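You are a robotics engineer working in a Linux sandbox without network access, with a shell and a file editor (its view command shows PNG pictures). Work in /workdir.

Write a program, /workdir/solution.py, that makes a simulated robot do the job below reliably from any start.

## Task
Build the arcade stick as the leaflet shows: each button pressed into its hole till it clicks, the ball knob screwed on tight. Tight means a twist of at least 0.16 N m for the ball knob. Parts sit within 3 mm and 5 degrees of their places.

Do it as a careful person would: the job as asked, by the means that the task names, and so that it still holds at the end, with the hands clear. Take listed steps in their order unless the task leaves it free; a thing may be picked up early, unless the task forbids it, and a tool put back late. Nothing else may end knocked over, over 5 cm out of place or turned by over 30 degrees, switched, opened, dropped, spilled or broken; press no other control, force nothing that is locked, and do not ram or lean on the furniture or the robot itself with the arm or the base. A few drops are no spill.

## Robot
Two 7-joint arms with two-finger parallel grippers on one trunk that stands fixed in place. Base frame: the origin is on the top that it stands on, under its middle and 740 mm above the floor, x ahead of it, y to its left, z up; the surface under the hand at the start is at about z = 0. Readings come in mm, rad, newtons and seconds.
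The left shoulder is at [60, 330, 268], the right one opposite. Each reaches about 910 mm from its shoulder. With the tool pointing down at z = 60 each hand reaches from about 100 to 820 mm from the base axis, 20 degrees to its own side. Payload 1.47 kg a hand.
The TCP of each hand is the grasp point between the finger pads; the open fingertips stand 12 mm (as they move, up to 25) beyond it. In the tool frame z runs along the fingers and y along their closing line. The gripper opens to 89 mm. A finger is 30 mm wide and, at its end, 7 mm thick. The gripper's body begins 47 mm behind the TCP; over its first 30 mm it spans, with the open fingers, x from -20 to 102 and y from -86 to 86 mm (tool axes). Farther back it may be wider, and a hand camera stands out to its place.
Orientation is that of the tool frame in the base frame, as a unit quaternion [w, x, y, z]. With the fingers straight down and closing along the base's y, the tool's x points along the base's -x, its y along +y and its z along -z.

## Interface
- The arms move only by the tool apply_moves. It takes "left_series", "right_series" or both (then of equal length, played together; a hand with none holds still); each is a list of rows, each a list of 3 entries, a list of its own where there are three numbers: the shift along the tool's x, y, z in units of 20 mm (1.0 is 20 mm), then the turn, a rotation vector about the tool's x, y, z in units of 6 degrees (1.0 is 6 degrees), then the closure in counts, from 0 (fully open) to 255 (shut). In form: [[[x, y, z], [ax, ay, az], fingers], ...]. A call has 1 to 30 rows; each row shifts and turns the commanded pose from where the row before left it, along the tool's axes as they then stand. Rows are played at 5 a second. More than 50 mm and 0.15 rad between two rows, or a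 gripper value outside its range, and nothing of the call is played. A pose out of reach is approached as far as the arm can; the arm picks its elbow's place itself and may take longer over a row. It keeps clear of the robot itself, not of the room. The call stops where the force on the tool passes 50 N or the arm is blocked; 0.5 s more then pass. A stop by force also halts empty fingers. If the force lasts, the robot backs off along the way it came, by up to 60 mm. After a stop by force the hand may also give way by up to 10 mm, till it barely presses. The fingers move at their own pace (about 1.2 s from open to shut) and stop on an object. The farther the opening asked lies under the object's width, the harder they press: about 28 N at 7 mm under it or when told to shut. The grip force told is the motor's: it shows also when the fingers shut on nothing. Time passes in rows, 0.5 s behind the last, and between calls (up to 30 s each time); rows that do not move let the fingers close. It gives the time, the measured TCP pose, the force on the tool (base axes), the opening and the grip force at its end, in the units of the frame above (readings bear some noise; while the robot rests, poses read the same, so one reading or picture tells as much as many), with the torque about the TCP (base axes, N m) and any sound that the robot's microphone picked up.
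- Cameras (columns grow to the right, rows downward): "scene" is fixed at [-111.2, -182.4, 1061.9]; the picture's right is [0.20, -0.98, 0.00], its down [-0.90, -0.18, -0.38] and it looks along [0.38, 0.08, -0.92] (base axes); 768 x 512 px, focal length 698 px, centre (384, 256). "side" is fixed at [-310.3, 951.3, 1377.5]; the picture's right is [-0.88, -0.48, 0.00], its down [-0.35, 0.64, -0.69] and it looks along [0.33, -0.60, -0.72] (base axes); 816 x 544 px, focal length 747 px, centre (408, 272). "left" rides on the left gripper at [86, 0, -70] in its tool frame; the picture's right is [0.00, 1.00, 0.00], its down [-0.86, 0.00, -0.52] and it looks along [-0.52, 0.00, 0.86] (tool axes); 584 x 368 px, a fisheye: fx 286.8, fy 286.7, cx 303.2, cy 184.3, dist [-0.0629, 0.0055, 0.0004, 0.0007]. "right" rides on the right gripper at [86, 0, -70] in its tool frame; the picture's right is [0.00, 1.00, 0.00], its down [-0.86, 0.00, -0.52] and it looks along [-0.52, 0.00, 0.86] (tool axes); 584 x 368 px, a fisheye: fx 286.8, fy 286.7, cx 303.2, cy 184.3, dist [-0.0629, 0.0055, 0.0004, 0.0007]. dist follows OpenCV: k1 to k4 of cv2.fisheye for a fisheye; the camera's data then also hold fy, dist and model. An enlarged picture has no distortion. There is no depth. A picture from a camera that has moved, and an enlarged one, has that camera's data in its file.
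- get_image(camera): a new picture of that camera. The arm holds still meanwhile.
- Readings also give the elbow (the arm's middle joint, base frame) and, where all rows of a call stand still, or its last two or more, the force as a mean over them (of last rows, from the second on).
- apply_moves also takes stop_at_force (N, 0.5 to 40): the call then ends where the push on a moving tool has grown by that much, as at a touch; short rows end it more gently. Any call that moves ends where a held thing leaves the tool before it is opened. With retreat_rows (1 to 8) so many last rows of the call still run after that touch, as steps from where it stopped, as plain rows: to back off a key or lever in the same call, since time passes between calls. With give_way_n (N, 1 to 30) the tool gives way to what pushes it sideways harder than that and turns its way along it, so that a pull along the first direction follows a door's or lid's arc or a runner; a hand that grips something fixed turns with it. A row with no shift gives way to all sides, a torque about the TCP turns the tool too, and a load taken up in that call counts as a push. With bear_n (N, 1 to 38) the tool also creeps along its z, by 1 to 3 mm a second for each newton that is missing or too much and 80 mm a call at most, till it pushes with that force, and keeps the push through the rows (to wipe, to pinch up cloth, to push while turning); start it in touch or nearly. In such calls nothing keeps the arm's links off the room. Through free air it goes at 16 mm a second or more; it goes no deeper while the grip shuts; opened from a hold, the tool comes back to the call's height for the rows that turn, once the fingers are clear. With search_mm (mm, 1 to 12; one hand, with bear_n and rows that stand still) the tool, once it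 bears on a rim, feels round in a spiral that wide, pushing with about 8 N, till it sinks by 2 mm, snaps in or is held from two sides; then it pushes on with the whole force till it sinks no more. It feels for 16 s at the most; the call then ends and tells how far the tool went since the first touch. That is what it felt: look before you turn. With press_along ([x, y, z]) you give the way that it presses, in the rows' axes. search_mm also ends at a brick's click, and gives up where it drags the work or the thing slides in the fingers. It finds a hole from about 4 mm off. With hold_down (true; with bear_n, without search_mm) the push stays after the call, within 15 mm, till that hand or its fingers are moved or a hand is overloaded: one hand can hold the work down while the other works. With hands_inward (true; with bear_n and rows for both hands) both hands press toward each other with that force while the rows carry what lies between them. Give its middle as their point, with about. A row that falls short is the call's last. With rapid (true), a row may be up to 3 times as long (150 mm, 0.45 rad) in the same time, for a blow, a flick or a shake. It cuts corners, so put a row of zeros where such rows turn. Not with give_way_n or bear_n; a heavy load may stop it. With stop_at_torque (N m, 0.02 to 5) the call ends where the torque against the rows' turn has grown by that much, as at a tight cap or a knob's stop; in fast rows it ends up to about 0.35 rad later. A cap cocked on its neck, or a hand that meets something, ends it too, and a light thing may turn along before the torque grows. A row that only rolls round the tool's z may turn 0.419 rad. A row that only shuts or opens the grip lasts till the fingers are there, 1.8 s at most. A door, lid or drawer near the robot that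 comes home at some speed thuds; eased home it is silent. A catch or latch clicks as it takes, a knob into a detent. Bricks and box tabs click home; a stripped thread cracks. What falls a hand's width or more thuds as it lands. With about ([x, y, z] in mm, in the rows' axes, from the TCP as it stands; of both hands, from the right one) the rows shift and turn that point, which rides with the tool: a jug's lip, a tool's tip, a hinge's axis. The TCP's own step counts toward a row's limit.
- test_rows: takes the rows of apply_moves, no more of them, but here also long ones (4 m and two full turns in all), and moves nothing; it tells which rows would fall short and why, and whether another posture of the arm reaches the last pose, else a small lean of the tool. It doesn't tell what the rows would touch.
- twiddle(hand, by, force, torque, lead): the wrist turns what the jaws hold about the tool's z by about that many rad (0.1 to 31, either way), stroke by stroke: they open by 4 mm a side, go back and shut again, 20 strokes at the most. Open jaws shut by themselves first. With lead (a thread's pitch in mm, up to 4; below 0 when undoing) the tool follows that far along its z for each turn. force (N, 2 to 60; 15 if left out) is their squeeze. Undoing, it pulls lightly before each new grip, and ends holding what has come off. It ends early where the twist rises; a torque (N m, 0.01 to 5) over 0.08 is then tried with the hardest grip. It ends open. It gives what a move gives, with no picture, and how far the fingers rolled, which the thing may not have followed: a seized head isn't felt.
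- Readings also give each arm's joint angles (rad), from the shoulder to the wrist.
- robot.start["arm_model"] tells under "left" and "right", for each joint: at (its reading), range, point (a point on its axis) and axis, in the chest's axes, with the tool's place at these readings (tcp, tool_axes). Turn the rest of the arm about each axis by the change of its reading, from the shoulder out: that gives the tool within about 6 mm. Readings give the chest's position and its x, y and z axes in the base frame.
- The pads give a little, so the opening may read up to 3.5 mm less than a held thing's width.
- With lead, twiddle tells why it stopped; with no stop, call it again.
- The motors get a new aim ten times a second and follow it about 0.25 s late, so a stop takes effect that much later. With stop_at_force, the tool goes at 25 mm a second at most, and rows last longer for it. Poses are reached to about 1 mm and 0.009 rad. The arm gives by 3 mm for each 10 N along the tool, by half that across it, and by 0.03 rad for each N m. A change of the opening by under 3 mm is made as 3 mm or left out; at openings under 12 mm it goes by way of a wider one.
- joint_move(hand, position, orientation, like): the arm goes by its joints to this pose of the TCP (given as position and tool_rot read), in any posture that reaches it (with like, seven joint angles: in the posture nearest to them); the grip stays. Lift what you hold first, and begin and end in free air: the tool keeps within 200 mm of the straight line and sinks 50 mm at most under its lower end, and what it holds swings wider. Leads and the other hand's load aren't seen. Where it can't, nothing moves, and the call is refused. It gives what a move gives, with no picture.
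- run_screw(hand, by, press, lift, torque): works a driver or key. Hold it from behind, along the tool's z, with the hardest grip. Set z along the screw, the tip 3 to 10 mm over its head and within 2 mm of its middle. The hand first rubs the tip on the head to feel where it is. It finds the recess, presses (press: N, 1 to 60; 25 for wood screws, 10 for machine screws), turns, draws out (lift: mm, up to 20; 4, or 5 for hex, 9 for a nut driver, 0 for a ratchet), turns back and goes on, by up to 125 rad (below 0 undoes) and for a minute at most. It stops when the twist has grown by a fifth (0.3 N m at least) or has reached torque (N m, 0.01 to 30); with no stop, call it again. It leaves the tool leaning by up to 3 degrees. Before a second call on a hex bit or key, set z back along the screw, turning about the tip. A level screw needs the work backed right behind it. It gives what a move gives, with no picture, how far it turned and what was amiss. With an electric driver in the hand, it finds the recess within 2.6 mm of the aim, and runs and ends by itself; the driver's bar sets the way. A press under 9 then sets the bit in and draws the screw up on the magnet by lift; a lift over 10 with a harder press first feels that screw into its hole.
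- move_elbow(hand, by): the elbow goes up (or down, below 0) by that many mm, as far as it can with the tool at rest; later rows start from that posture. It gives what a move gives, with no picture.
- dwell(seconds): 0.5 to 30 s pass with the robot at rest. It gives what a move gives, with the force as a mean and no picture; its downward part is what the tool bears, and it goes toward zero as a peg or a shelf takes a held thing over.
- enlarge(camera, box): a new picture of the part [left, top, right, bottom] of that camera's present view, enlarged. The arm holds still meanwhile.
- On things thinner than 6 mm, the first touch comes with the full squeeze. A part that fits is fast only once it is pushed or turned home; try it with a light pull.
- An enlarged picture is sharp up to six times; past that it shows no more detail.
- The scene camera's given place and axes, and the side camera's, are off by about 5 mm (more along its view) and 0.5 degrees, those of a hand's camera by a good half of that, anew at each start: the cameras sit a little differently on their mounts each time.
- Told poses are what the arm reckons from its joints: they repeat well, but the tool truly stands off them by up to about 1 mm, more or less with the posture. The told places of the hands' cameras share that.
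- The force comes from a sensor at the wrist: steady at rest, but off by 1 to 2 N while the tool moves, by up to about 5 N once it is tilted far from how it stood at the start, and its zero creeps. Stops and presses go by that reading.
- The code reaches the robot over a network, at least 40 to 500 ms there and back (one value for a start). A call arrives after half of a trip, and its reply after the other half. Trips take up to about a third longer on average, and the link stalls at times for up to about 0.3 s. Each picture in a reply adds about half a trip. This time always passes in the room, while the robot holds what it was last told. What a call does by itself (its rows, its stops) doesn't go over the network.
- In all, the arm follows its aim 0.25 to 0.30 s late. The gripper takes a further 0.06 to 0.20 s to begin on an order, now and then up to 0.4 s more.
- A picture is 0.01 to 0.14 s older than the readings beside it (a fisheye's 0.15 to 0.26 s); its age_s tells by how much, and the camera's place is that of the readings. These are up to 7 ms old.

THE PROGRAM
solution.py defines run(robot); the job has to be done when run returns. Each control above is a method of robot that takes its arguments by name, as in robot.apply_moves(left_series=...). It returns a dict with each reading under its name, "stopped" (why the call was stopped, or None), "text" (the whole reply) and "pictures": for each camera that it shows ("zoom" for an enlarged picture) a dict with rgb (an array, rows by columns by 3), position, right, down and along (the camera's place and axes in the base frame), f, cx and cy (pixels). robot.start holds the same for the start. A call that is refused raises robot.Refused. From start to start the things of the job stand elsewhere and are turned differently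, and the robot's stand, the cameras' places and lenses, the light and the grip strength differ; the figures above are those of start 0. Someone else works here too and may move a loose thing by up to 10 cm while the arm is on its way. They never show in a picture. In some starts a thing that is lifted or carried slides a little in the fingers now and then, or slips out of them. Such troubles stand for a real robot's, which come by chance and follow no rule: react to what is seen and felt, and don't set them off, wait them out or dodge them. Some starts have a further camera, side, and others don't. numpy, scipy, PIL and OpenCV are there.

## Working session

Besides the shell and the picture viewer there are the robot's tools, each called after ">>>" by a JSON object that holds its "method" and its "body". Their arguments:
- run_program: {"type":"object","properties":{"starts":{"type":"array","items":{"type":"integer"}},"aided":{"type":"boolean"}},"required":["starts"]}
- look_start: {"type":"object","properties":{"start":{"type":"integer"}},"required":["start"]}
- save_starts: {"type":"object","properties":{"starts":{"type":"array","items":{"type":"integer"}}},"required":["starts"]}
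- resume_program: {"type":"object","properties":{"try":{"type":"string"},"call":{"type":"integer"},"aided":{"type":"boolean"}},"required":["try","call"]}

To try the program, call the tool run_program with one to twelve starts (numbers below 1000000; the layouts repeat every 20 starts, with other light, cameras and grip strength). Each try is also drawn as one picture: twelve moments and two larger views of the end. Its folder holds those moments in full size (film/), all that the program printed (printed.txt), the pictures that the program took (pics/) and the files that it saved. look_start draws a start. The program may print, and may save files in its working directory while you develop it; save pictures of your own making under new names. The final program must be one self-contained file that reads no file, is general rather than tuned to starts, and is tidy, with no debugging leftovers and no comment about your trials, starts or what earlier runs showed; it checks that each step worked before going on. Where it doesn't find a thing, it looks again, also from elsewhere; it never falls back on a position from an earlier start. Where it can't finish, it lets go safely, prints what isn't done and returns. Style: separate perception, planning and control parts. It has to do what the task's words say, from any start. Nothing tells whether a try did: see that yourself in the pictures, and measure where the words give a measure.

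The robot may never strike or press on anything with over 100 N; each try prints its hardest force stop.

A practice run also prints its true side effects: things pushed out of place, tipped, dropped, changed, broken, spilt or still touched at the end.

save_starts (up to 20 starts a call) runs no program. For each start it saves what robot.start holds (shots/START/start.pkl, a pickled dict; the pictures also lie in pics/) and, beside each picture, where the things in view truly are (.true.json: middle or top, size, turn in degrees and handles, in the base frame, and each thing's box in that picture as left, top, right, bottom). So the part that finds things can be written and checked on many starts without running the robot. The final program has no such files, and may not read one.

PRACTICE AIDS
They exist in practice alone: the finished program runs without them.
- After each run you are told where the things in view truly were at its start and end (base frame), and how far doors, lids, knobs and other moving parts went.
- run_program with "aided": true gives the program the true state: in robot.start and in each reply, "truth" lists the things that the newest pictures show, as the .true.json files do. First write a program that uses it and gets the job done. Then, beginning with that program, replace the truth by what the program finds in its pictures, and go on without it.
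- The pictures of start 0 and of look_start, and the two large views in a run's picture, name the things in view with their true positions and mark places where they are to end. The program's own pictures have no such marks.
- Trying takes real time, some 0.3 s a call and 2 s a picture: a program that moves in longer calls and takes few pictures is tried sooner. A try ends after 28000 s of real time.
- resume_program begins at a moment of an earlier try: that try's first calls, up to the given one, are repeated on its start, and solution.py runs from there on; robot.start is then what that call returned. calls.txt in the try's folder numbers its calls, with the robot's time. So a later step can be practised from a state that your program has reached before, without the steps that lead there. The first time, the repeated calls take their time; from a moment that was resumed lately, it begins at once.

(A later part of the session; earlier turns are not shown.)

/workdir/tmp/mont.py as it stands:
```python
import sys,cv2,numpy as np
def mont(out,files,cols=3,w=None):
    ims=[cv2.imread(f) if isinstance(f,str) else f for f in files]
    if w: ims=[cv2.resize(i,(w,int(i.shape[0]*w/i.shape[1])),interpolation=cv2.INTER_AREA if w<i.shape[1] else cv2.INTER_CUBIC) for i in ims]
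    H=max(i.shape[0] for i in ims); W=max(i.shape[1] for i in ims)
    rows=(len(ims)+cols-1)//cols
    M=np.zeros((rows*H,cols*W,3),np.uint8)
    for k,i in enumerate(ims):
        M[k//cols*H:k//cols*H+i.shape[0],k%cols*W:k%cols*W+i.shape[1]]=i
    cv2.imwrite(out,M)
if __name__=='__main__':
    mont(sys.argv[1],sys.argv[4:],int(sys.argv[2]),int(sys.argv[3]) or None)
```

```bash
cd /workdir && cat src/22_case.py src/24_parts.py
```

```text
# =============================================================================
# Perception: the case
# =============================================================================

def hole_candidates(view, low, high):
    """Middles of dark or coloured spots of a hole's size that lie in a bright surface."""
    image, seen = view.plan(PANEL_Z, low, high)
    light = cv2.GaussianBlur(image.min(axis=2).astype(np.float32), (0, 0), 1.0)
    around = cv2.morphologyEx(light, cv2.MORPH_CLOSE, np.ones((45, 45), np.uint8))
    spots = round_spots((light < 0.6 * around) & seen, 10.0, 19.0)
    return np.array([cell + low for cell, _ in spots]).reshape(-1, 2)


def find_case(view):
    """The case as told by its pattern of holes, empty or filled, or None."""
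    spots = hole_candidates(view, np.array([50.0, -650.0]), np.array([700.0, 650.0]))
    best = (np.inf, None)
    for first, second in itertools.permutations(spots, 2):
        if abs(np.linalg.norm(second - first) - 39.0) > 4.0:
            continue
        heading = bearing(second - first)
        for hole in HOLES[::2]:
            case = Case(first - (yaw(heading)[:2, :2] @ hole), heading)
            apart = np.linalg.norm(case.to_base(HOLES)[:, None, :2] - spots, axis=2)
            matched = apart.min(axis=1) < 9.0
            if matched.sum() < 7:
                continue
            model, found = HOLES[matched], spots[apart.argmin(axis=1)[matched]]
            spread = (model - model.mean(axis=0)) @ [1, 1j], (found - found.mean(axis=0)) @ [1, 1j]
            fitted = float(np.degrees(np.angle(np.vdot(*spread))))
            case = Case(found.mean(axis=0) - yaw(fitted)[:2, :2] @ model.mean(axis=0), fitted)
            error = np.linalg.norm(case.to_base(model)[:, :2] - found, axis=1).mean()
            if error < 2.5 and error - matched.sum() < best[0]:
                best = (error - matched.sum(), case)
    return best[1]


def circle_profiles(view, channel, middle, radius, angles, reach):
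    """Image values across a level circle: the points (angle by offset) and their values."""
    offsets = np.arange(-reach, reach + 0.01, 0.1)
    outward = np.column_stack([np.cos(angles), np.sin(angles), np.zeros(len(angles))])
    points = middle + outward[:, None] * (radius + offsets)[None, :, None]
    values = view.sample(channel, points)
    seen = ~np.isnan(values).any(axis=1)
    return points[seen], gaussian_filter1d(values[seen], 2.0, axis=1)


def peaks(points, response):
    """The point of the highest response along each profile, refined between samples."""
    rows = np.arange(len(response))
    top = response[:, 1:-1].argmax(axis=1) + 1
    before, here, after = (response[rows, top + k] for k in (-1, 0, 1))
    shift = np.clip(0.5 * (before - after) / np.minimum(before - 2 * here + after, -1e-9), -1, 1)
    return points[rows, top] + shift[:, None] * (points[rows, top + 1] - points[rows, top]), here


def panel_marks(view, case, empty_holes, reach):
    """Pixels on the panel's circles, as rows of (u, v, circle's x, circle's y, radius).

    Of a hole only the half nearer the camera is used: the far half shows its wall."""
    grey = view.grey()
    marks = [np.zeros((0, 5))]
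    circles = [(HOLES[index], HOLE_RADIUS) for index in empty_holes] + [(SHAFT, RING_RADIUS)]
    for place, radius in circles:
        middle = case.to_base(place)
        if radius == HOLE_RADIUS:
            angles = np.radians(bearing(view.origin - middle) + np.linspace(-90, 90, 36))
        else:
            angles = np.radians(np.arange(0, 360, 3.0))
        points, values = circle_profiles(view, grey, middle, radius, angles, reach)
        if not len(points):
            continue
        if radius == HOLE_RADIUS:
            found, _ = peaks(points, np.gradient(values, axis=1))
            clear = values[:, 0] < 0.6 * values[:, -1]
        else:
            found, darkest = peaks(points, -values)
            clear = -darkest < 0.85 * np.minimum(values[:, 0], values[:, -1])
        pixels = view.project(found[clear])
        marks.append(np.column_stack([pixels, np.tile([*place, radius], (len(pixels), 1))]))
    return np.vstack(marks)


def mark_errors(view, case, marks, z=PANEL_Z):
    """How far the marks lie off their circles, in mm as seen from 200 mm away."""
    points = view.on_level(marks[:, :2], z)
    off = np.linalg.norm(case.to_local(points) - marks[:, 2:4], axis=1) - marks[:, 4]
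    return off * 200.0 / np.linalg.norm(points - view.origin, axis=1)


def calibrate(pictures, case):
    """Finds a hand camera's mount and the case together from several views of the bare panel.

    Returns the mount, the case and the typical error that is left."""
    count = len(pictures)
    scale = np.array([1.0, 1.0, 1.0, 0.003, 0.003, 0.003])

    def unpack(values):
        return (values[:6] * scale, Case(values[6:8], values[8]), PANEL_Z + values[9],
                values[10:].reshape(count, 3))

    def views_of(values):
        mount, _, z, wander = unpack(values)
        views = [View(picture, mount) for picture in pictures]
        for view, shift in zip(views, wander):
            view.origin = view.origin + shift + (PANEL_Z - z) * UP
        return views

    def errors(values, marks):
        _, seen_case, z, wander = unpack(values)
        fits = [mark_errors(view, seen_case, rows) / 0.4 for view, rows in zip(views_of(values), marks)]
        return np.concatenate(fits + [values[:6] / 3.0, [(z - PANEL_Z) / 0.4], wander.ravel() / 0.3])

    values = np.concatenate([np.zeros(6), case.middle, [case.heading], np.zeros(1 + 3 * count)])
    for reach in (9.0, 4.0, 1.5):
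        marks = [panel_marks(view, unpack(values)[1], range(len(HOLES)), reach)
                 for view in views_of(values)]
        fit = least_squares(errors, values, args=(marks,), loss="soft_l1", max_nfev=30)
        values = fit.x
    enough = sum(len(rows) for rows in marks) > 120 * count
    mount, case, _, _ = unpack(values)
    return mount, case, 0.4 * float(np.median(np.abs(fit.fun))) if enough else np.inf


def panel_white(views, case):
    """The panel's colour, scaled to a green of one."""
    between = case.to_base([(x, y) for x in np.linspace(-50, 55, 15) for y in (-18, -56, -96)])
    colours = np.vstack([np.column_stack([view.sample(view.rgb[..., k].astype(float), between)
                                          for k in range(3)]) for view in views])
    colours = colours[np.nan_to_num(colours[:, 1]) > np.nanmedian(colours[:, 1])]
    return np.median(colours / colours[:, 1:2], axis=0)


def refine_case(view, case, empty_holes):
    """The case shifted so that its circles fit this view, or None where they don't."""
    for reach in (6.0, 2.0):
        marks = panel_marks(view, case, empty_holes, reach)
        if len(marks) < 15:
            return None
        start = case

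        def errors(values):
            moved = Case(start.middle + values[:2], start.heading + values[2])
            return np.append(mark_errors(view, moved, marks) / 0.3, values * [0.1, 0.1, 2.0])

        fit = least_squares(errors, np.zeros(3), loss="cauchy")
        case = Case(start.middle + fit.x[:2], start.heading + fit.x[2])
    fitting = np.abs(mark_errors(view, case, marks)) < 0.5
    return case if fitting.sum() >= 15 and fitting.mean() > 0.55 else None
# =============================================================================
# Perception: the coloured parts
# =============================================================================

def colour_mask(image, colour):
    """Where a white-balanced image has one of the kit's colours."""
    hue, saturation, value = cv2.split(cv2.cvtColor(image / 255.0, cv2.COLOR_RGB2HSV))
    least = np.interp(wrap(hue), *COLOURS[colour], left=np.inf, right=np.inf)
    return (saturation > least) & (value > 0.07)


def bare_table(view, points):
    """Whether the wooden top is seen at each of the points."""
    hue, saturation, _ = cv2.split(cv2.cvtColor(view.balanced() / 255.0, cv2.COLOR_RGB2HSV))
    wood = (np.abs(hue - 37.0) < 12.0) & (saturation > 0.3) & (saturation < 0.72)
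    return np.nan_to_num(view.sample(wood.astype(float), at_height(points, 0.0))) > 0.5


def look_alikes(kind, parts):
    """The solids of those parts that have the kind's colour."""
    return [solid for part in parts if part.kind.colour == kind.colour for solid in part.solids()]


def covered(view, solids):
    """The pixels of some solids, with a margin."""
    mask = np.zeros(view.rgb.shape[:2], np.uint8)
    for solid in solids:
        mask |= cv2.dilate(view.hull_mask([solid]), disc(0.8 * view.scale_at(solid.mean(axis=0))))
    return mask


def part_mask(view, kind, ignored):
    """A kind's colour in a view and the pixels that were left out: those of the ignored solids."""
    left_out = covered(view, ignored)
    mask = (colour_mask(view.balanced(), kind.colour) & (left_out == 0)).astype(np.uint8)
    contours, _ = cv2.findContours(mask, cv2.RETR_EXTERNAL, cv2.CHAIN_APPROX_NONE)
    return cv2.drawContours(mask, contours, -1, 1, cv2.FILLED), left_out


def spot_parts(view, kind, case, known=()):
    """Rough middles of what may be parts of a kind in a wide view."""
    if kind is WASHER:
        return spot_washers(view, case)
    low, high = case.middle - [330.0, 650.0], case.middle + [330.0, 650.0]
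    level = 26.0
    mask, seen = view.plan(level, low, high, image=part_mask(view, kind, look_alikes(kind, known))[0] * 255)
    least, most = (3.2, 10.0) if kind is SLEEVE else (10.5, 25.0) if kind is BALL else (8.0, 25.0)
    places = []
    for cell, _ in round_spots((mask > 127) & seen, least, most):
        place = at_height(cell + low, level)
        raised = view.on_level(view.project(place), PANEL_Z + 12.0)
        places.append(raised if case.covers(raised) else place)
    return places


def find_outline(view, kind, near, ignored=()):
    """The edge of the kind's patch of colour nearest a point, or None."""
    scale = view.scale_at(near)
    mask, left_out = part_mask(view, kind, ignored)
    contours, _ = cv2.findContours(cv2.morphologyEx(mask, cv2.MORPH_OPEN, disc(scale)),
                                   cv2.RETR_EXTERNAL, cv2.CHAIN_APPROX_NONE)
    contours = [c for c in contours if cv2.contourArea(c) > 1.2 * (kind.radius * scale) ** 2]
    if not contours:
        return None
    pixel = tuple(float(value) for value in view.project(near))
    pixels = max(contours, key=lambda c: cv2.pointPolygonTest(c, pixel, True))[:, 0]
    cut = cv2.dilate(left_out, disc(0.6 * scale + 1), borderType=cv2.BORDER_CONSTANT, borderValue=1)
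    pixels = pixels[cut[pixels[:, 1], pixels[:, 0]] == 0]
    if len(pixels) < 1.5 * kind.radius * scale:
        return None
    return Outline(view, view.rays(pixels[np.linspace(0, len(pixels) - 1, 80).astype(int)]))


def trace_outline(view, part, reach, ignored=()):
    """The strongest edges of any colour within reach of the outline that a part would have."""
    scale = view.scale_at(part.middle)
    contours, _ = cv2.findContours(view.hull_mask(part.solids()), cv2.RETR_EXTERNAL, cv2.CHAIN_APPROX_NONE)
    if not contours:
        return Outline(view, np.zeros((0, 3)), True)
    line = gaussian_filter1d(max(contours, key=len)[:, 0].astype(float), 4.0, axis=0, mode="wrap")
    along = unit(np.roll(line, 2, axis=0) - np.roll(line, -2, axis=0) + 1e-9)
    offsets = np.arange(-reach - 0.5, reach + 0.51, 0.1) * scale
    pixels = line[:, None] + along[:, None, ::-1] * [1.0, -1.0] * offsets[None, :, None]
    maps = pixels.astype(np.float32)
    values = cv2.remap(view.balanced(), maps[..., 0], maps[..., 1], cv2.INTER_LINEAR,
                       borderMode=cv2.BORDER_REPLICATE)
    values = gaussian_filter1d(values, 0.5 * scale, axis=0, mode="wrap")
    slope = np.linalg.norm(gaussian_filter1d(values, 1.5, axis=1, order=1), axis=2)
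    found, strength = peaks(pixels[:, 4:-4], slope[:, 4:-4])
    cut = cv2.dilate(covered(view, ignored), disc(2), borderType=cv2.BORDER_CONSTANT, borderValue=1)
    free = cut[tuple(np.round(line[:, ::-1]).astype(int).T)] == 0
    chosen = np.flatnonzero(free)[::max(1, len(line) // 100)]
    return Outline(view, view.rays(found[chosen]), True, strength[chosen] > 0.5)


@dataclass
class Outline:
    view: View
    rays: np.ndarray
    whole: bool = False     # whether it takes in the part's body for certain
    clear: np.ndarray = None

    def passing(self, part, pieces):
        """How far each ray passes the surface of some pieces; below zero where it goes through."""
        start = self.view.origin - part.foot
        nearest = (part.middle - self.view.origin) @ self.rays.T
        start_up, ray_up = start @ part.axis, (self.rays @ part.axis)[:, None]
        start_out = (self.rays @ start)[:, None]
        rows, best = np.arange(len(self.rays)), np.inf
        for bottom, top, radius, rounding in pieces:
            along = nearest
            for span in (24.0, 3.0, 0.4):
                steps = along[:, None] + np.linspace(-span, span, 17)
                up = start_up + steps * ray_up
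                out = np.sqrt(np.maximum(start @ start + steps * (2 * start_out + steps) - up ** 2, 0.0))
                wide = out - radius + rounding
                tall = np.abs(up - (bottom + top) / 2) - (top - bottom) / 2 + rounding
                distance = (np.hypot(np.maximum(wide, 0), np.maximum(tall, 0))
                            + np.minimum(np.maximum(wide, tall), 0) - rounding)
                closest = distance.argmin(axis=1)
                along = steps[rows, closest]
            best = np.minimum(best, distance[rows, closest])
        return best

    def misses(self, part):
        """How far each ray lies off the part's outline.  The colour may end anywhere on its body."""
        coloured = self.passing(part, part.kind.pieces)
        body = self.passing(part, part.kind.body)
        return np.minimum(coloured, body if self.whole else np.maximum(body, 0.0))


def outline_misfit(outlines, part):
    """0 where all outlines follow the part, 1 where none does.  A glossy side can
    lose its colour, so an edge inside the part counts less than one outside."""
    misses = np.concatenate([outline.misses(part) for outline in outlines])
    return float(np.mean(np.minimum((misses / 0.9) ** 2, np.where(misses > 0, 1.5, 0.7))))


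def fit_part(outlines, start, shifts, turns, stiffness=None):
    """Fits a part to outlines by moving it along the given shifts and about the given axes.
    Stiffness holds each of these freedoms near its start."""
    shifts, turns = np.reshape(shifts, (-1, 3)), np.reshape(turns, (-1, 3))
    count = len(shifts) + len(turns)
    stiffness = np.full(count, 0.01) if stiffness is None else np.asarray(stiffness)

    def placed(values):
        rotation = turn(np.radians(3.0) * values[len(shifts):] @ turns)
        return Part(start.kind, start.middle + values[:len(shifts)] @ shifts, rotation @ start.axis)

    def errors(values, scale):
        misses = np.concatenate([outline.misses(placed(values)) for outline in outlines]) / scale
        return np.append(np.sign(misses) * np.sqrt(np.log1p(misses ** 2)), values * stiffness)

    values = np.zeros(count)
    for scale in (4.0, 1.2, 0.45):
        values = least_squares(lambda v: errors(v - 100.0, scale), values + 100.0, diff_step=5e-4,
                               x_scale=1.0, max_nfev=12, xtol=1e-4).x - 100.0
    return placed(values)


def rough_middle(outlines):
    """The point nearest the middle rays of the outlines."""
    across = [np.eye(3) - np.outer(ray, ray) for ray in (unit(o.rays.mean(axis=0)) for o in outlines)]
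    return np.linalg.solve(sum(across), sum(a @ o.view.origin for a, o in zip(across, outlines)))


def locate_part(views, kind, near, known=()):
    """A part's place and axis from close views from different sides, or None."""
    if kind is WASHER:
        return locate_washer(views, near)
    outlines = [find_outline(view, kind, near, look_alikes(kind, known)) for view in views]
    if any(outline is None for outline in outlines):
        return None
    middle = rough_middle(outlines)
    if np.linalg.norm(middle - near) > 60.0:
        return None
    seen_at = outlines[0].view.project(middle)
    fits = [fit_part(outlines, standing(kind, outlines[0].view.on_level(seen_at, level + kind.grip_z), level),
                     np.eye(3)[:2], []) for level in kind.levels]
    part = min(fits, key=lambda fit: outline_misfit(outlines, fit))
    return part if outline_misfit(outlines, part) < 0.45 else None


def locate_held(view, expected, tool, gap, known=()):
    """A part between the fingers, from one view.  It can only have slid along the pads."""
    x, y, z = tool.axes.T
    shifts, turns, stiffness = [x, y, z], [y], [0.1, 2.0, 0.1, 0.3]
    if expected.kind is WASHER:
        part, share = fit_washer([view], expected, shifts, turns, stiffness)
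        return part, 1 - share
    outline = find_outline(view, expected.kind, expected.middle,
                           finger_solids(tool, gap) + look_alikes(expected.kind, known))
    if outline is None:
        return None, 1.0
    part = fit_part([outline], expected, shifts, turns, stiffness)
    return part, outline_misfit([outline], part)
```

```bash
cd /workdir && cat src/26_washer.py src/30_plan.py
```

```text
# =============================================================================
# Perception: the washer
# =============================================================================

def washer_channel(view):
    """An image in which the washer is lower than the holder, the panel and the table:
    it is darker than all three and less blue than the holder."""
    image = np.log(view.balanced() + 4.0)
    return image.mean(axis=2) + np.clip(2.0 * (image[..., 2] - image[..., 0]), -0.3, 0.5)


def ring_response(image, step):
    """For each cell of a map, how well a dark ring of the washer's size fits round it."""
    reach = int(25.0 / step)
    x, y = np.mgrid[-reach:reach + 1, -reach:reach + 1] * step
    radius, sector = np.hypot(x, y), ((np.degrees(np.arctan2(y, x)) + 360.0) // 45.0) % 8

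    def mean_over(region):
        return cv2.filter2D(image, -1, (region / region.sum()).astype(np.float32))

    bore = mean_over(radius < 4.5)
    rings = [mean_over((radius > 10.0) & (radius < 16.5) & (sector == k)) for k in range(8)]
    rims = [mean_over((radius > 19.5) & (radius < 23.0) & (sector == k)) for k in range(8)]
    outer = np.sort(np.array(rims) - rings, axis=0)[1:4].mean(axis=0)
    return np.minimum(bore - np.max(rings, axis=0), outer)


def ring_places(view, z, low, high, step=1.0):
    """Places in a level plane where the washer may lie, each with its score."""
    image, seen = view.plan(z, low, high, step, washer_channel(view))
    whole = cv2.erode(seen.astype(np.uint8), disc(20.0 / step)) > 0
    response = ring_response(image, step) * whole
    cells = np.argwhere((response > 0.04) & (response == cv2.dilate(response, disc(15.0 / step))))
    return [(float(response[tuple(cell)]), at_height(low + cell * step, z)) for cell in cells]


def spot_washers(view, case):
    low, high = case.middle - [330.0, 650.0], case.middle + [330.0, 650.0]
    found = [place for place in ring_places(view, 24.0, low, high) if not case.covers(place[1])]
    found += [place for place in ring_places(view, PANEL_Z + 2.0, low, high) if case.covers(place[1])]
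    return [place for _, place in sorted(found, key=lambda place: -place[0])[:4]]


def washer_edges(view, washer, reach):
    """Rays along the edges of the washer's outline, with the radius that each belongs to."""
    channel = washer_channel(view)
    frame = Pose(washer.middle, swing(UP, washer.axis))
    angles = np.radians(np.arange(0, 360, 6.0))
    outward = np.column_stack([np.cos(angles), np.sin(angles), np.zeros(len(angles))])
    offsets = np.arange(-reach, reach + 0.01, 0.1)
    rays, radii = [], []
    for radius, sign in ((WASHER.radius, 1.0), (WASHER_BORE, -1.0)):
        points = frame.to_base(outward[:, None] * (radius + offsets)[None, :, None])
        values = view.sample(channel, points)
        seen = ~np.isnan(values).any(axis=1)
        slope = sign * gaussian_filter1d(values[seen], 3.0, axis=1, order=1)
        found, strength = peaks(points[seen], slope)
        rays.append(unit(found[strength > 0.008] - view.origin))
        radii.append(np.full(len(rays[-1]), radius))
    return np.vstack(rays), np.concatenate(radii)


def washer_misses(view, edges, washer):
    """How far each edge ray passes from the washer's material."""
    rays, radii = edges
    faces = []
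    for side in (-1.0, 1.0):
        face = washer.middle + side * washer.axis * WASHER.height / 2
        along = ((face - view.origin) @ washer.axis) / (rays @ washer.axis)
        faces.append(np.linalg.norm(view.origin + along[:, None] * rays - face, axis=1))
    return np.where(radii > WASHER_BORE, np.min(faces, axis=0) - radii, radii - np.max(faces, axis=0))


def fit_washer(views, start, shifts, turns, stiffness, reaches=(3.0, 1.5, 1.0), use_bore=True):
    """Fits the washer to its edges.  Returns it with the share of its outline that was found."""
    shifts, turns = np.reshape(shifts, (-1, 3)), np.reshape(turns, (-1, 3))

    def placed(values):
        rotation = turn(np.radians(3.0) * values[len(shifts):] @ turns)
        return Part(WASHER, start.middle + values[:len(shifts)] @ shifts, rotation @ start.axis)

    def misses(values):
        return np.concatenate([washer_misses(view, found, placed(values))[use_bore | (found[1] > WASHER_BORE)]
                               for view, found in zip(views, edges)])

    values = np.zeros(len(shifts) + len(turns))
    for reach in reaches:
        edges = [washer_edges(view, placed(values), reach) for view in views]
        values = least_squares(lambda v: np.append(misses(v) / (0.25 * reach), v * stiffness),
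                               values, loss="cauchy", max_nfev=20).x
    share = np.sum(np.abs(misses(values)) < 0.4) / (len(views) * (120.0 if use_bore else 60.0))
    return placed(values), float(share)


def locate_washer(views, near):
    """The washer lying flat, from close views from different sides, or None."""
    best = (0.45, None)
    for level in WASHER.levels:
        middle = views[-1].on_level(views[-1].project(near), level + WASHER.height)
        places = ring_places(views[-1], middle[2], middle[:2] - 50.0, middle[:2] + 50.0, 0.5)
        if places:
            start = standing(WASHER, max(places, key=lambda place: place[0])[1], level)
            washer, share = fit_washer(views, start, np.eye(3), [], [0.01, 0.01, 1.0], use_bore=False)
            if share > best[0]:
                best = (share, washer)
    return best[1]
# =============================================================================
# Planning
# =============================================================================

INWARD = {"left": 90.0, "right": -90.0}     # the heading with the camera toward the other arm
OUTWARD = {"left": 1.0, "right": -1.0}      # the sign of y on each arm's side
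TRAVEL_Z = 145.0


def unfolded(side, pose):
    """Whether the wrist is far enough from the shoulder for the elbow to stay up.
    Nearer than that the arm swings its elbow out sideways, into the room."""
    along = pose.axes[:, 2]
    reach = pose.position - WRIST_BEHIND * along - at_height(SHOULDERS[side], SHOULDER_Z)
    return np.linalg.norm(reach - WRIST_ASIDE * unit(reach - (reach @ along) * along)) > 150.0


def lifted_till_unfolded(side, pose):
    while not unfolded(side, pose):
        pose = pose.moved(5.0 * UP)
    return pose


def close_looks(side, place, case):
    """Two poses that show a place from different sides; the second is right over it."""
    over = Pose(at_height(place, TRAVEL_Z), tool_axes(INWARD[side]))
    aside = over.moved([-85.0 if case.to_local(place)[0] > 25.0 else 85.0, 0.0, 0.0])
    return [lifted_till_unfolded(side, pose) for pose in (aside, over)]


def looking_at(target, distance, heading, pitch=CAMERA_PITCH):
    """The tool pose that puts a point in the middle of the hand camera's picture."""
    axes = tool_axes(heading, pitch)
    along = axes @ [-np.sin(np.radians(CAMERA_PITCH)), 0.0, np.cos(np.radians(CAMERA_PITCH))]
    return Pose(target - distance * along - axes @ CAMERA_PLACE, axes)


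def calibration_poses(side, case):
    """Views of the holes that differ in roll, place, height and pitch."""
    middle = case.to_base(HOLES.mean(axis=0))
    inward = INWARD[side]
    rolls = [Pose(middle + 135.0 * UP, tool_axes(inward * share)) for share in (0.0, 1.0, 2.0)]
    aside = yaw(inward) @ [20.0, 70.0, 0.0]
    shifts = [Pose(middle + 100.0 * UP + aside * [sign, 1.0, 0.0], tool_axes(inward)) for sign in (1, -1)]
    return rolls + shifts + [looking_at(middle, 230.0, inward)]



def parking_pose(side):
    return Pose(np.array([310.0, 410.0 * OUTWARD[side], 260.0]), tool_axes(INWARD[side]))


def case_lookouts(side):
    return [looking_at(np.array([x, y * OUTWARD[side], 0.0]), 420.0, INWARD[side])
            for x, y in ((290.0, 30.0), (290.0, 200.0), (400.0, 100.0))]


def part_lookouts(side, case):
    """Wide views of one side, the likeliest first."""
    places = ((0.0, 290.0, 320.0), (0.0, 90.0, 340.0), (0.0, 400.0, 340.0), (-60.0, 180.0, 400.0))
    return [looking_at(case.to_base([x, y * OUTWARD[side]], 0.0), distance, INWARD[side])
            for x, y, distance in places]


def finger_corners(pose, gap, thickness=FINGER_THICKNESS):
    """Points round the ends of both fingers."""
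    return pose.to_base([(x, side * (gap / 2 + y), fingertip_reach(gap)) for side in (-1, 1)
                         for x in np.linspace(-FINGER_HALF_WIDTH, FINGER_HALF_WIDTH, 7)
                         for y in (0.0, thickness)])


def opening_for(kind):
    return max(2 * kind.radius + 14.0, 32.0)


def grasp_pose(part, axes, floor):
    """The tool pose that holds a part as deeply as the floor under the fingers allows."""
    kind, width = part.kind, 2 * part.kind.radius
    pressed = part.foot + kind.grip_z * part.axis
    pose = Pose(pressed - axes[:, 2] * (fingertip_reach(width) - kind.overlap), axes)
    return pose.moved(UP * max(0.0, floor + 1.5 - finger_corners(pose, width)[:, 2].min()))


def finger_room(pose, gap, others, case):
    """The least distance of the open fingers from other parts and from the case's sides."""
    corners = finger_corners(pose, gap, 10.0)
    room = [np.linalg.norm(corners[:, :2] - other.middle[:2], axis=1).min() - other.kind.radius
            for other in others if other.middle[2] + other.kind.height / 2 > corners[:, 2].min() - 4.0]
    if corners[:, 2].min() < PANEL_Z:
        room.append((np.abs(case.to_local(finger_corners(pose, gap, 15.0))) - CASE_HALF).max(axis=1).min())
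    return min(room, default=np.inf)


def grasp_options(side, part, others, case, floor_under):
    """Poses that grip an upright part, the best first."""
    options = []
    for change, pitch in itertools.product(range(-120, 121, 15), (0.0, -4.0, -8.0, -12.0, -16.0, -22.0, -30.0)):
        heading = INWARD[side] + change
        if not 35.0 < (heading - bearing(part.middle[:2] - SHOULDERS[side])) % 360.0 < 325.0:
            continue
        pose = grasp_pose(part, tool_axes(heading, pitch), 0.0)
        pose = grasp_pose(part, pose.axes, floor_under(finger_corners(pose, opening_for(part.kind))))
        room = finger_room(pose, opening_for(part.kind), others, case)
        beyond = case.to_local(pose.to_base([102.0, 0.0, -47.0]))[0] - CASE_HALF[0] - 15.0
        cost = abs(change) / 30.0 + abs(pitch) + 3.0 * max(0.0, 5.0 - room) + 0.3 * max(0.0, beyond)
        if room > -3.0 and unfolded(side, pose):
            options.append((cost, pose))
    return [pose for _, pose in sorted(options, key=lambda option: option[0])]


def carrying_pose(held, foot, heading):
    """The tool pose that stands a held part, given in the tool frame, upright with its foot at a point."""
    axes = tool_axes(heading)
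    axes = swing(axes @ held.axis, UP) @ axes
    return Pose(foot - axes @ held.foot, axes)
```

```bash
cd /workdir && cat src/40_arm.py src/50_job.py
```

```text
# =============================================================================
# Control
# =============================================================================

class Arm:
    """One arm with its gripper and camera.  It follows the commanded pose, since
    every row is a step from it."""

    GAPS = (0.0, 7.9, 18.7, 36.7, 54.0, 72.0, FULL_GAP)
    COUNTS = (252, 230, 200, 150, 100, 50, 0)
    SHUT = 255
    GIVE = np.array([0.15, 0.15, 0.3])      # mm per newton, tool axes

    def __init__(self, robot, side):
        self.robot = robot
        self.side = side
        self.reply = robot.start
        self.lens = {key: value for key, value in robot.start["pictures"][side].items() if key != "rgb"}
        self.picture_size = np.array(robot.start["pictures"][side]["rgb"].shape[1::-1])
        self.mount = np.zeros(6)
        self.white = np.ones(3)
        self.aim = self.pose
        self.counts = 0 if self.gap > FULL_GAP - 3 else self.SHUT

    # ---- readings

    def reading(self, name):
        return np.asarray(self.reply[f"{self.side}_{name}"], float)

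    @property
    def pose(self):
        return Pose(self.reading("position"),
                    Rotation.from_quat(np.roll(self.reading("tool_rot"), -1)).as_matrix())

    @property
    def gap(self):
        return float(self.reading("finger_gap"))

    @property
    def force(self):
        return self.reading("mean force" if f"{self.side}_mean force" in self.reply else "force")

    # ---- motion

    def _wrist_angle(self, pose):
        """The heading counted from the arm's bearing; the wrist's end stop is at 0 and 360."""
        return (heading_and_lean(pose.axes)[0] - self._bearing(pose.position)) % 360.0

    def _bearing(self, position):
        return bearing(position[:2] - SHOULDERS[self.side])

    def _path(self, poses, step, turn_step=0.13):
        """Steps from the commanded pose through the poses in straight lines,
        turning the way the wrist has room."""
        path = [self.aim]
        joint = np.degrees(self.reading("joint angles")[6]) * OUTWARD[self.side]
        wrist = 180.0 + joint + wrap(self._wrist_angle(self.aim) - 180.0 - joint)
        for goal in poses:
            here = path[-1]
            heading, lean = heading_and_lean(here.axes)
            goal_heading, goal_lean = heading_and_lean(goal.axes)
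            swept = wrap(self._bearing(goal.position) - self._bearing(here.position))
            change = wrap(goal_heading - heading)
            if not -30.0 < wrist + change - swept < 390.0:
                change = self._wrist_angle(goal) - wrist + swept
            wrist += change - swept
            turning = np.hypot(np.radians(change), np.linalg.norm(goal_lean - lean))
            shift = goal.position - here.position
            count = int(np.ceil(max(np.linalg.norm(shift) / step, turning / turn_step, 1e-6)))
            for share in np.arange(1, count + 1) / count:
                axes = yaw(heading + share * change) @ turn(lean + share * (goal_lean - lean)) @ FINGERS_DOWN
                path.append(Pose(here.position + share * shift, axes))
        return path

    def _rows(self, path):
        return [self._row(start.to_local(end.position), turn_vector(start.axes.T @ end.axes))
                for start, end in zip(path, path[1:])]

    def _row(self, shift=np.zeros(3), rotation=np.zeros(3)):
        return [(shift / 20.0).tolist(), (np.degrees(rotation) / 6.0).tolist(), int(self.counts)]

    def _take(self, reply):
        self.reply = reply
        self.fell_short = "out of reach" in reply["text"]
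        return reply

    def _play(self, rows, **options):
        return self._take(self.robot.apply_moves(**{f"{self.side}_series": rows}, **options))

    def _adopt_pose(self, share=1.0):
        """Brings the commanded pose into line with the readings, wholly or in part."""
        pose = self.pose
        told = pose.position - pose.axes @ (self.GIVE * (pose.axes.T @ self.force))
        self.aim = Pose(self.aim.position + share * (told - self.aim.position),
                        turn(share * turn_vector(pose.axes @ self.aim.axes.T)) @ self.aim.axes)

    def move(self, *poses, step=35.0, rest=2, **options):
        """Moves through the poses.  Returns whether it got to the last one."""
        rows = self._rows(self._path(poses, step)) + [self._row()] * rest
        for first in range(0, len(rows), 30):
            reply = self._play(rows[first:first + 30], **options)
            if reply["stopped"] or self.fell_short:
                self._adopt_pose()
                return False
        self.aim = poses[-1]
        if np.linalg.norm(self.force) < 2.5:
            self._adopt_pose(0.4)
        return True

    def shift(self, by, **options):
        return self.move(self.aim.moved(by), **options)

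    def travel(self, goal):
        """Goes to a pose by a way that is above the work and keeps the elbow up."""
        self.raise_elbow()
        for height in np.arange(TRAVEL_Z, 330.0, 15.0):
            ends = [pose.at_z(max(height, pose.position[2])) for pose in (self.aim, goal)]
            if all(unfolded(self.side, pose) for pose in self._path(ends, 35.0)[1:]
                   if pose.position[2] > height - 0.1):
                break
        return self.move(*ends, goal)

    def raise_elbow(self):
        """Brings back an elbow that has drifted out to the side."""
        ahead = unit(self.pose.position[:2] - SHOULDERS[self.side])
        aside = (self.reading("elbow")[:2] - SHOULDERS[self.side]) @ [-ahead[1], ahead[0]]
        if aside * OUTWARD[self.side] > 60.0 or abs(aside) > 130.0:
            self._take(self.robot.move_elbow(hand=self.side, by=200.0))

    def line_up(self, point, goal):
        """Corrects the arm's play till a point of the tool frame stands over a goal."""
        for _ in range(4):
            error = goal - self.pose.to_base(point)
            if np.linalg.norm(error[:2]) < 0.25 or not self.shift(error):
                break

    def lower(self, by, touch=4.0, step=5.0):
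        """Goes down till it meets something.  Returns whether the way was free."""
        return self.shift(-by * UP, step=step, stop_at_force=touch)

    def twist(self, by, torque):
        """Screws on what the fingers hold.  Returns whether the twist rose to the torque."""
        reply = self._take(self.robot.twiddle(hand=self.side, by=by, force=20.0, torque=torque,
                                              lead=THREAD_PITCH))
        self._adopt_pose()
        self.set_gap(self.gap)
        return "torque asked" in (reply["stopped"] or "")

    def can_reach(self, *poses):
        rows = self._rows(self._path(poses, 150.0, 0.6))[:30]
        return "fall short" not in self.robot.test_rows(**{f"{self.side}_series": rows})["text"]

    def set_gap(self, gap):
        """Sets the opening that goes with the next rows."""
        self.counts = int(round(np.interp(gap, self.GAPS, self.COUNTS))) if gap > 0 else self.SHUT

    def fingers(self, gap):
        self.set_gap(gap)
        self._play([self._row()])

    # ---- camera

    def camera_at(self, pose):
        """The hand camera as it would stand with the tool at a pose."""
        pitch = np.radians(CAMERA_PITCH)
        right, along = np.array([0.0, 1.0, 0.0]), np.array([-np.sin(pitch), 0.0, np.cos(pitch)])
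        return View({**self.lens, "position": pose.to_base(CAMERA_PLACE), "right": pose.axes @ right,
                     "down": pose.axes @ np.cross(along, right), "along": pose.axes @ along}, self.mount)

    def look(self):
        return View(self.robot.get_image(camera=self.side)["pictures"][self.side], self.mount, self.white)

    def zoom(self, middle, radius):
        """An enlarged picture of a ball of space."""
        camera = self.camera_at(self.pose)
        half = camera.focal[0] * np.arcsin(min(0.8, radius / np.linalg.norm(middle - camera.origin)))
        half = float(np.clip(half, 24.0, self.picture_size[1] / 2 - 1))
        centre = np.clip(camera.project(middle), half, self.picture_size - half)
        box = [int(value) for value in (*(centre - half), *(centre + half))]
        picture = self.robot.enlarge(camera=self.side, box=box)["pictures"]["zoom"]
        return View(picture, self.mount, self.white)
# =============================================================================
# The job
# =============================================================================

def note(*words):
    pass


class Job:
    def __init__(self, robot):
        self.robot = robot
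        self.arms = {side: Arm(robot, side) for side in SHOULDERS}
        self.arm = None
        self.case = None
        self.seated = []

    def use(self, side):
        for other in self.arms.values():
            if other.side != side and (self.arm is None or self.arm is other):
                other.travel(parking_pose(other.side))
        self.arm = self.arms[side]
        return self.arm

    def survey(self):
        for side in self.arms:
            arm = self.use(side)
            for pose in case_lookouts(side):
                arm.travel(pose)
                self.case = find_case(arm.look())
                if self.case:
                    return
        raise Trouble("the case was not found")

    def calibrate(self, side):
        arm = self.use(side)
        views = []
        for pose in calibration_poses(side, self.case):
            arm.travel(pose)
            views.append(arm.zoom(self.case.to_base(HOLES.mean(axis=0)), 80.0))
        arm.mount, self.case, error = calibrate([view.picture for view in views], self.case)
        arm.white = panel_white([View(view.picture, arm.mount) for view in views], self.case)
        note("calib", side, arm.mount.tolist(), arm.white.tolist(), self.case, error)

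    def known(self):
        return [standing(kind, self.case.to_base(place), z) for kind, place, z in self.seated]

    def find(self, kind, side):
        arm = self.use(side)
        arm.fingers(FULL_GAP)
        for pose in part_lookouts(side, self.case):
            arm.travel(pose)
            view = arm.look()
            spots = {other: spot_parts(view, other, self.case, self.known()) for other in (*BUTTONS.values(), SLEEVE, BALL)}
            if kind is WASHER:
                spots[WASHER] = spot_washers(view, self.case)
            for near in spots[kind]:
                if not -190 < self.case.to_local(near)[0] < 125:
                    continue
                views = []
                for look in close_looks(side, near, self.case):
                    arm.travel(look)
                    views.append(arm.zoom(near, 45.0))
                above = views[-1]
                part = locate_part(views, kind, near, self.known())
                note("located", kind.name, near, part and part.foot)
                if part:
                    others = [Part(k, place, UP) for k, places in spots.items() for place in places
                              if np.linalg.norm(place[:2] - part.middle[:2]) > 15.0]
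                    return part, others + self.known(), above
        raise Trouble(f"no {kind.name} was found")

    def pick(self, part, others, above):
        arm = self.arm

        def floor_under(points):
            if part.foot[2] > 40:
                return PANEL_Z
            return 0.0 if part.foot[2] < 2.0 and bare_table(above, points).all() else HOLDER_Z

        options = grasp_options(arm.side, part, others, self.case, floor_under)
        pose = next((pose for pose in options[:40] if arm.can_reach(pose.at_z(TRAVEL_Z + 30), pose)), None)
        if pose is None:
            raise Trouble("no grasp")
        note("grasp", pose.position, heading_and_lean(pose.axes))
        arm.set_gap(opening_for(part.kind))
        arm.travel(pose.moved(35.0 * UP))
        tip = np.array([0, 0, 20.0])
        arm.line_up(tip, pose.moved(35.0 * UP).to_base(tip))
        if not arm.lower(arm.pose.position[2] - pose.position[2]):
            raise Trouble("touched")
        arm.fingers(0)
        note("gripped", arm.gap, arm.pose.position - pose.position)
        if abs(arm.gap - 2 * part.kind.radius) > 3.0:
            raise Trouble("missed")
        held = part.seen_from(arm.pose)
        held.middle[1] = 0.0
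        return held

    def carry(self, held, place):
        arm = self.arm
        arm.shift(30.0 * UP, step=12.0, rest=0)
        target = self.case.to_base(place, 97.0)
        arm.travel(carrying_pose(held, target, INWARD[arm.side]))
        note("carried", arm.gap, arm.reply["stopped"])
        if abs(arm.gap - 2 * held.kind.radius) > 3.0:
            raise Trouble("lost")
        expected = held.carried_by(arm.pose)
        seen, misfit = locate_held(arm.zoom(expected.middle, 32.0), expected, arm.pose, arm.gap, self.known())
        note("inhand", held.foot, seen and seen.seen_from(arm.pose).foot, seen and seen.tilt, misfit)
        empty = [index for index in range(len(HOLES)) if index >= len(self.seated)]
        case = refine_case(arm.zoom(self.case.to_base(place), 48.0), self.case, empty)
        note("refined", case and case.to_base(place) - self.case.to_base(place))
        if case is None:
            raise Trouble("case")
        self.case = case

    def set_on(self, held, place, above_z, down_z):
        arm = self.arm
        target = self.case.to_base(place, above_z)
        arm.shift(target - arm.pose.to_base(held.foot), step=15.0)
        arm.line_up(held.foot, target)
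        free = arm.lower(arm.pose.to_base(held.foot)[2] - down_z, touch=3.0, step=3.0)
        note("lowered", free, arm.pose.to_base(held.foot) - self.case.to_base(place, down_z), arm.force, arm.reply["stopped"])
        return free

    def lowest_foot(self, held, floor):
        pose = self.arm.pose
        return floor + pose.to_base(held.foot)[2] - finger_corners(pose, self.arm.gap)[:, 2].min()

    def fit_button(self, index, side):
        kind, place = BUTTONS[HOLE_COLOURS[index]], HOLES[index]
        held = self.pick(*self.find(kind, side))
        self.carry(held, place)
        arm = self.arm
        if not self.set_on(held, place, PANEL_Z + 5.0, PANEL_Z - 3.5):
            raise Trouble("rim")
        arm.lower(arm.pose.to_base(held.foot)[2] - self.lowest_foot(held, SEATED_Z + kind.height + 1.5), touch=12.0, step=2.0)
        arm.fingers(42.0)
        cap = self.case.to_base(place, SEATED_Z + kind.height)
        arm.move(Pose(cap + (fingertip_reach(0) + 24.0) * UP, tool_axes(INWARD[side])))
        arm.fingers(0)
        arm.shift(-18.0 * UP)
        arm.lower(10.0, touch=3.0, step=1.5)
        touched = arm.pose.position[2] - fingertip_reach(0) - cap[2]
        heard = []
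        for depth in (8.0, 3.0, 3.0):
            arm.shift(-depth * UP, step=1.5)
            heard.append(arm.reply.get("heard"))
            if heard[-1]:
                break
        note("pressed", touched, heard, arm.force, arm.pose.position[2] - fingertip_reach(0) - cap[2])
        arm.shift(40.0 * UP)
        self.seated.append((kind, place, SEATED_Z))

    def fit_sleeve(self):
        held = self.pick(*self.find(SLEEVE, "left"))
        self.carry(held, SHAFT)
        if not self.set_on(held, SHAFT, SHAFT_TOP_Z + 3.0, PANEL_Z + 1.5):
            raise Trouble("rim")
        self.arm.fingers(30.0)
        self.seated.append((SLEEVE, SHAFT, PANEL_Z))

    def fit_washer(self):
        held = self.pick(*self.find(WASHER, "left"))
        self.carry(held, SHAFT)
        if not self.set_on(held, SHAFT, SHAFT_TOP_Z + 3.0, self.lowest_foot(held, PANEL_Z + 1.5)):
            raise Trouble("rim")
        self.arm.fingers(50.0)

    def fit_ball(self):
        held = self.pick(*self.find(BALL, "right"))
        self.carry(held, SHAFT)
        self.set_on(held, SHAFT, SHAFT_TOP_Z + 3.0, 84.0)
        for _ in range(4):
            tight = self.arm.twist(20.0, TIGHT)
            note("twist", tight, self.arm.pose.to_base(held.foot), self.arm.reply["stopped"])
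            if tight:
                break
        tight = self.arm.twist(1.0, TIGHT)
        note("twist", tight, self.arm.pose.to_base(held.foot), self.arm.reply["stopped"])

    def build(self):
        self.survey()
        self.calibrate("right")
        self.calibrate("left")
        steps = [lambda index=index, side=side: self.fit_button(index, side)
                 for index, side in enumerate(("left", "right", "right", "left") * 2)]
        for step in steps + [self.fit_sleeve, self.fit_washer, self.fit_ball]:
            for attempt in range(3):
                try:
                    step()
                    break
                except Trouble as trouble:
                    note("TROUBLE", str(trouble))
                    self.arm.look()
                    if str(trouble) == "rim" or attempt == 2:
                        raise
                    self.arm.fingers(50.0)
        self.arm.travel(parking_pose(self.arm.side))


def run(robot):
    try:
        Job(robot).build()
    except Trouble as trouble:
        print("Not done:", trouble)
```

```bash
cd /workdir && cat tmp/dev.py tmp/rec.py tmp/v3.py tmp/v5.py; ls runs | tail -30; nproc; free -g
```

```text
import pickle as _pk, hashlib as _hl, copyreg as _cr, re as _re
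_LOG=open('log.txt','w'); _S={'n':0,'t':0,'truth':{},'rec':[],'elbow':0,'press':''}
def _fmt(x):
    if isinstance(x,np.ndarray): return str(np.round(x,2).tolist()).replace(' ','')
    if isinstance(x,(float,np.floating)): return str(round(float(x),2))
    if isinstance(x,Case): return f'Case({_fmt(x.middle)},{x.heading:.2f})'
    if isinstance(x,Part): return f'{x.kind.name}@{_fmt(x.foot)}ax{_fmt(x.axis)}'
    if isinstance(x,Kind): return x.name
    if isinstance(x,(tuple,list)): return '('+','.join(_fmt(y) for y in x)+')'
    return str(x)
def note(*a): print(f"#{_S['n']} {_S['t']:.0f}s",*[_fmt(x) for x in a],file=_LOG,flush=True)
log=note
def _plain(x):
    if isinstance(x,View): return ('View',{k:v for k,v in x.__dict__.items() if k in('white','origin','axes','focal','centre','fisheye')},_hl.md5(np.ascontiguousarray(x.rgb)).hexdigest())
    if isinstance(x,Kind): return ('Kind',x.name)
    if isinstance(x,Part): return ('Part',x.kind.name,x.middle,x.axis)
    if isinstance(x,Pose): return ('Pose',x.position,x.axes)
    if isinstance(x,Case): return ('Case',x.middle,x.heading)
    if isinstance(x,(list,tuple,range)): return [_plain(y) for y in x]
    return x
def _record(name):
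    f=globals()[name]
    def g(*a):
        _S['rec'].append(dict(f=name,n=_S['n'],args=_plain(a),truth=dict(_S['truth']))); return f(*a)
    globals()[name]=g
for _n in('locate_part','locate_held','refine_case','spot_parts','find_case','sits_at'):
    if _n in globals(): _record(_n)
def _truth(r,side):
    T=[t for t in r.get('truth') or [] if any(k in t['name'] for k in('button','knob','washer','shaft','case','holder'))]
    _S['truth']={'T':[(t['name'],t['centre'],t['tilt'],t['yaw']) for t in T]}
    return _S['truth']['T']
class _Spy:
    def __init__(s,r): s._r=r; s.start=r.start; s.Refused=r.Refused
    def __getattr__(s,k):
        f=getattr(s._r,k)
        def call(**kw):
            r=f(**kw); _S['n']+=1; _S['t']=r.get('time',_S['t'])
            if r.get('stopped') and not ('stop_at_force' in kw and 'as was asked' in r['stopped']) and 'torque asked' not in r['stopped']: note('  STOP',k,r['stopped'][:160])
            if r.get('heard') and r.get('heard')!='snap': note('  HEARD',r['heard'])
            if 'out of reach' in r['text'] and k not in('test_rows','move_elbow'): note('  SHORT',[l[:120] for l in r['text'].split('\n') if 'reach' in l])
            for l in r['text'].split('\n'):
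                if ('leant' in l or 'hardest press' in l) and l!=_S['press']: _S['press']=l; note('  LEAN',l)
            if 'right_elbow' in r and _S['n']>6 and r['right_elbow'][1]<min(_S['elbow'],-440): _S['elbow']=r['right_elbow'][1]; note('  ELBOW',r['right_elbow'],r['right_position'])
            if 'truth' in r: _truth(r,None)
            return r
        return call
_run=run
def run(robot):
    try: _run(_Spy(robot))
    except Exception:
        import traceback; note(traceback.format_exc()); print('CRASH')
    _pk.dump(_S['rec'],open('rec.pkl','wb'))
import sys,pickle,glob,hashlib,os; sys.path[:0]=['/workdir/tmp','/workdir']
from core import *
from mont import mont
KINDS={k.name:k for k in (*BUTTONS.values(),SLEEVE,WASHER,BALL)}
def load(run,names):
    run='/workdir/runs/'+os.path.basename(run); idx=run+'/idx.pkl'
    if not os.path.exists(run+'/rec.pkl'): return
    rd=lambda f:np.ascontiguousarray(cv2.imread(f)[:,:,::-1])
    if not os.path.exists(idx): pickle.dump({hashlib.md5(rd(f)).hexdigest():f for f in glob.glob(run+'/pics/*.png')},open(idx,'wb'))
    files=pickle.load(open(idx,'rb'))
    def un(x):
        if isinstance(x,tuple):
            if x[0]=='View':
                v=View.__new__(View); v.__dict__.update(x[1]); v.rgb=rd(files[x[2]]); v.file=files[x[2]]; return v
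            if x[0]=='Kind': return KINDS[x[1]]
            if x[0]=='Part': return Part(KINDS[x[1]],x[2],x[3])
            if x[0]=='Pose': return Pose(x[1],x[2])
            if x[0]=='Case': return Case(x[1],x[2])
        return [un(y) for y in x] if isinstance(x,list) else x
    for r in pickle.load(open(run+'/rec.pkl','rb')):
        if r['f'] in names:
            try: a=un(r['args'])
            except KeyError: continue
            yield dict(r,args=a,run=os.path.basename(run))
def runs(*pats): return sorted(r for p in pats for r in glob.glob('/workdir/runs/'+p))
def draw(v,parts=(),outline=None):
    im=v.rgb[:,:,::-1].copy()
    for p,c in zip(parts,((255,255,255),(0,255,0),(255,255,0))):
        if p is None: continue
        cs,_=cv2.findContours(v.hull_mask(p.solids()),cv2.RETR_EXTERNAL,cv2.CHAIN_APPROX_NONE); cv2.drawContours(im,cs,-1,c,1)
    if outline is not None:
        for q in v.project(v.origin+100*outline.rays): cv2.circle(im,tuple(q.round().astype(int).tolist()),2,(255,0,255),-1)
    return im
from rec import *
for run in runs(*sys.argv[1:]):
    out=[]
    for r in load(run,['locate_held']):
        v,e,tool,gap,known=r['args']
        T=sorted(r['truth']['T'],key=lambda t:np.linalg.norm(np.array(t[1])-e.middle))[0]
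        d=tool.axes.T@(np.array(T[1])-e.middle); out.append(f"{d[0]:.1f},{d[2]:.1f},{T[2]}")
    print(run[-10:],' | '.join(out))
from rec import *
ims=[]
for r in load('015_start2',['locate_part']):
    if r['n'] in(162,):
        views,kind,near,known=r['args']
        O=[find_outline(v,kind,near) for v in views]
        for o in O: o.whole=True
        m=rough_middle(O); fits=[]
        for h in range(0,360,45):
            ax=yaw(h)[:,0]; p=fit_part(O,Part(kind,m,ax),np.eye(3),swing(UP,ax).T[:2]); fits.append((outline_misfit(O,p),p)); print(h,round(fits[-1][0],2),p.middle.round(1),p.tilt.__round__(),round(bearing(p.axis)),p.lowest.round(1))
        p=min(fits,key=lambda f:f[0])[1]
        ims+=[cv2.resize(draw(v,[p])[150:450,150:450],(584,584),interpolation=cv2.INTER_CUBIC) for v in views]
for r in load('015_start6',['locate_held']):
    v,e,tool,gap,known=r['args']
    if len(ims)<3 or not e.kind.body: ims.append(draw(v,[e],trace_outline(v,e,2.0,finger_solids(tool,gap))))
mont('/workdir/tmp/m1.png',ims,3,500)
002_start6
003_start0
004_start0
005_start0
006_start0
007_start0
007_start15
007_start4
008_start0
009_start0
010_start0
010_start1
010_start2
010_start3
011_start1
012_start0
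013_start0
014_start0
015_start1
015_start2
015_start4
015_start5
015_start6
015_start7
016_start5
2
               total        used        free      shared  buff/cache   available
Mem:               3           0           3           0           0           3
Swap:              0           0           0
```

```bash
cd /workdir && tail -12 runs/015_start4/log.txt; tail -8 runs/015_start6/log.txt; tail -12 runs/015_start4/calls.txt | cut -c1-260; ls runs/015_start4 | head; grep -n "STOP\|HEARD\|TROUBLE" runs/015_start2/log.txt
```

```text
#398 673s located ball knob [335.76,-186.98,26.0] [334.74,-189.7,20.0]
#399 673s grasp [334.74,-189.7,48.02] (-90.0,[0.0,0.0,0.0])
#406 686s gripped 34.8 [0.26,-0.4,1.18]
#408 691s carried 34.8 None
#409 691s inhand [0.4,0.05,29.2] [-5.69,-0.32,34.62] 1.03 0.28
#410 691s refined [-0.88,-0.91,0.0]
#416 700s lowered False [0.38,0.19,1.8] [-0.8,0.3,-0.1] stopped in row 4 (right hand): the force on the tool changed by as much as was asked; the commanded pose now lies on the row's line, as far along as the tool got
#417 766s twist False [281.34,148.56,83.9] None
#418 831s twist False [281.17,147.5,81.9] None
#419 857s twist True [281.31,147.94,81.7] the twist at the wrist rose to the torque asked for
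#420 870s twist True [281.09,148.12,81.7] the twist at the wrist rose to the torque asked for
#421 875s   ELBOW (-99.9,-508.0,444.9) (308.1,-410.4,259.5)
#358 684s carried 34.8 None
#359 684s inhand [0.56,-0.02,28.2] [-6.45,-1.21,34.62] 1.26 0.38
#360 684s refined [-0.26,-1.69,0.0]
#366 694s lowered False [0.04,0.33,2.0] [0.8,0.9,-2.2] stopped in row 4 (right hand): the force on the tool changed by as much as was asked; the commanded pose now lies on the row's line, as far along as the tool got
#367 760s twist False [280.98,96.19,83.4] None
#368 826s twist False [281.21,96.57,82.2] None
#369 863s twist True [281.13,97.41,81.7] the twist at the wrist rose to the torque asked for
#370 876s twist True [281.3,97.56,81.8] the twist at the wrist rose to the torque asked for
410 691.5 s enlarge
411 693.0 s apply_moves
412 694.3 s apply_moves
413 695.7 s apply_moves
414 697.0 s apply_moves
415 698.4 s apply_moves
416 699.9 s apply_moves
417 765.6 s twiddle
418 830.7 s twiddle
419 856.8 s twiddle
420 869.6 s twiddle
421 874.9 s apply_moves
calls.txt
film
film.png
idx.pkl
log.txt
pics
printed.txt
rec.pkl
solution.py
30:#153 275s   STOP apply_moves stopped in row 13 (left hand): the held thing left the tool; the commanded pose is now the measured one
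32:#153 275s TROUBLE lost
36:#178 317s TROUBLE no yellow button was found
40:#203 359s TROUBLE no yellow button was found
```

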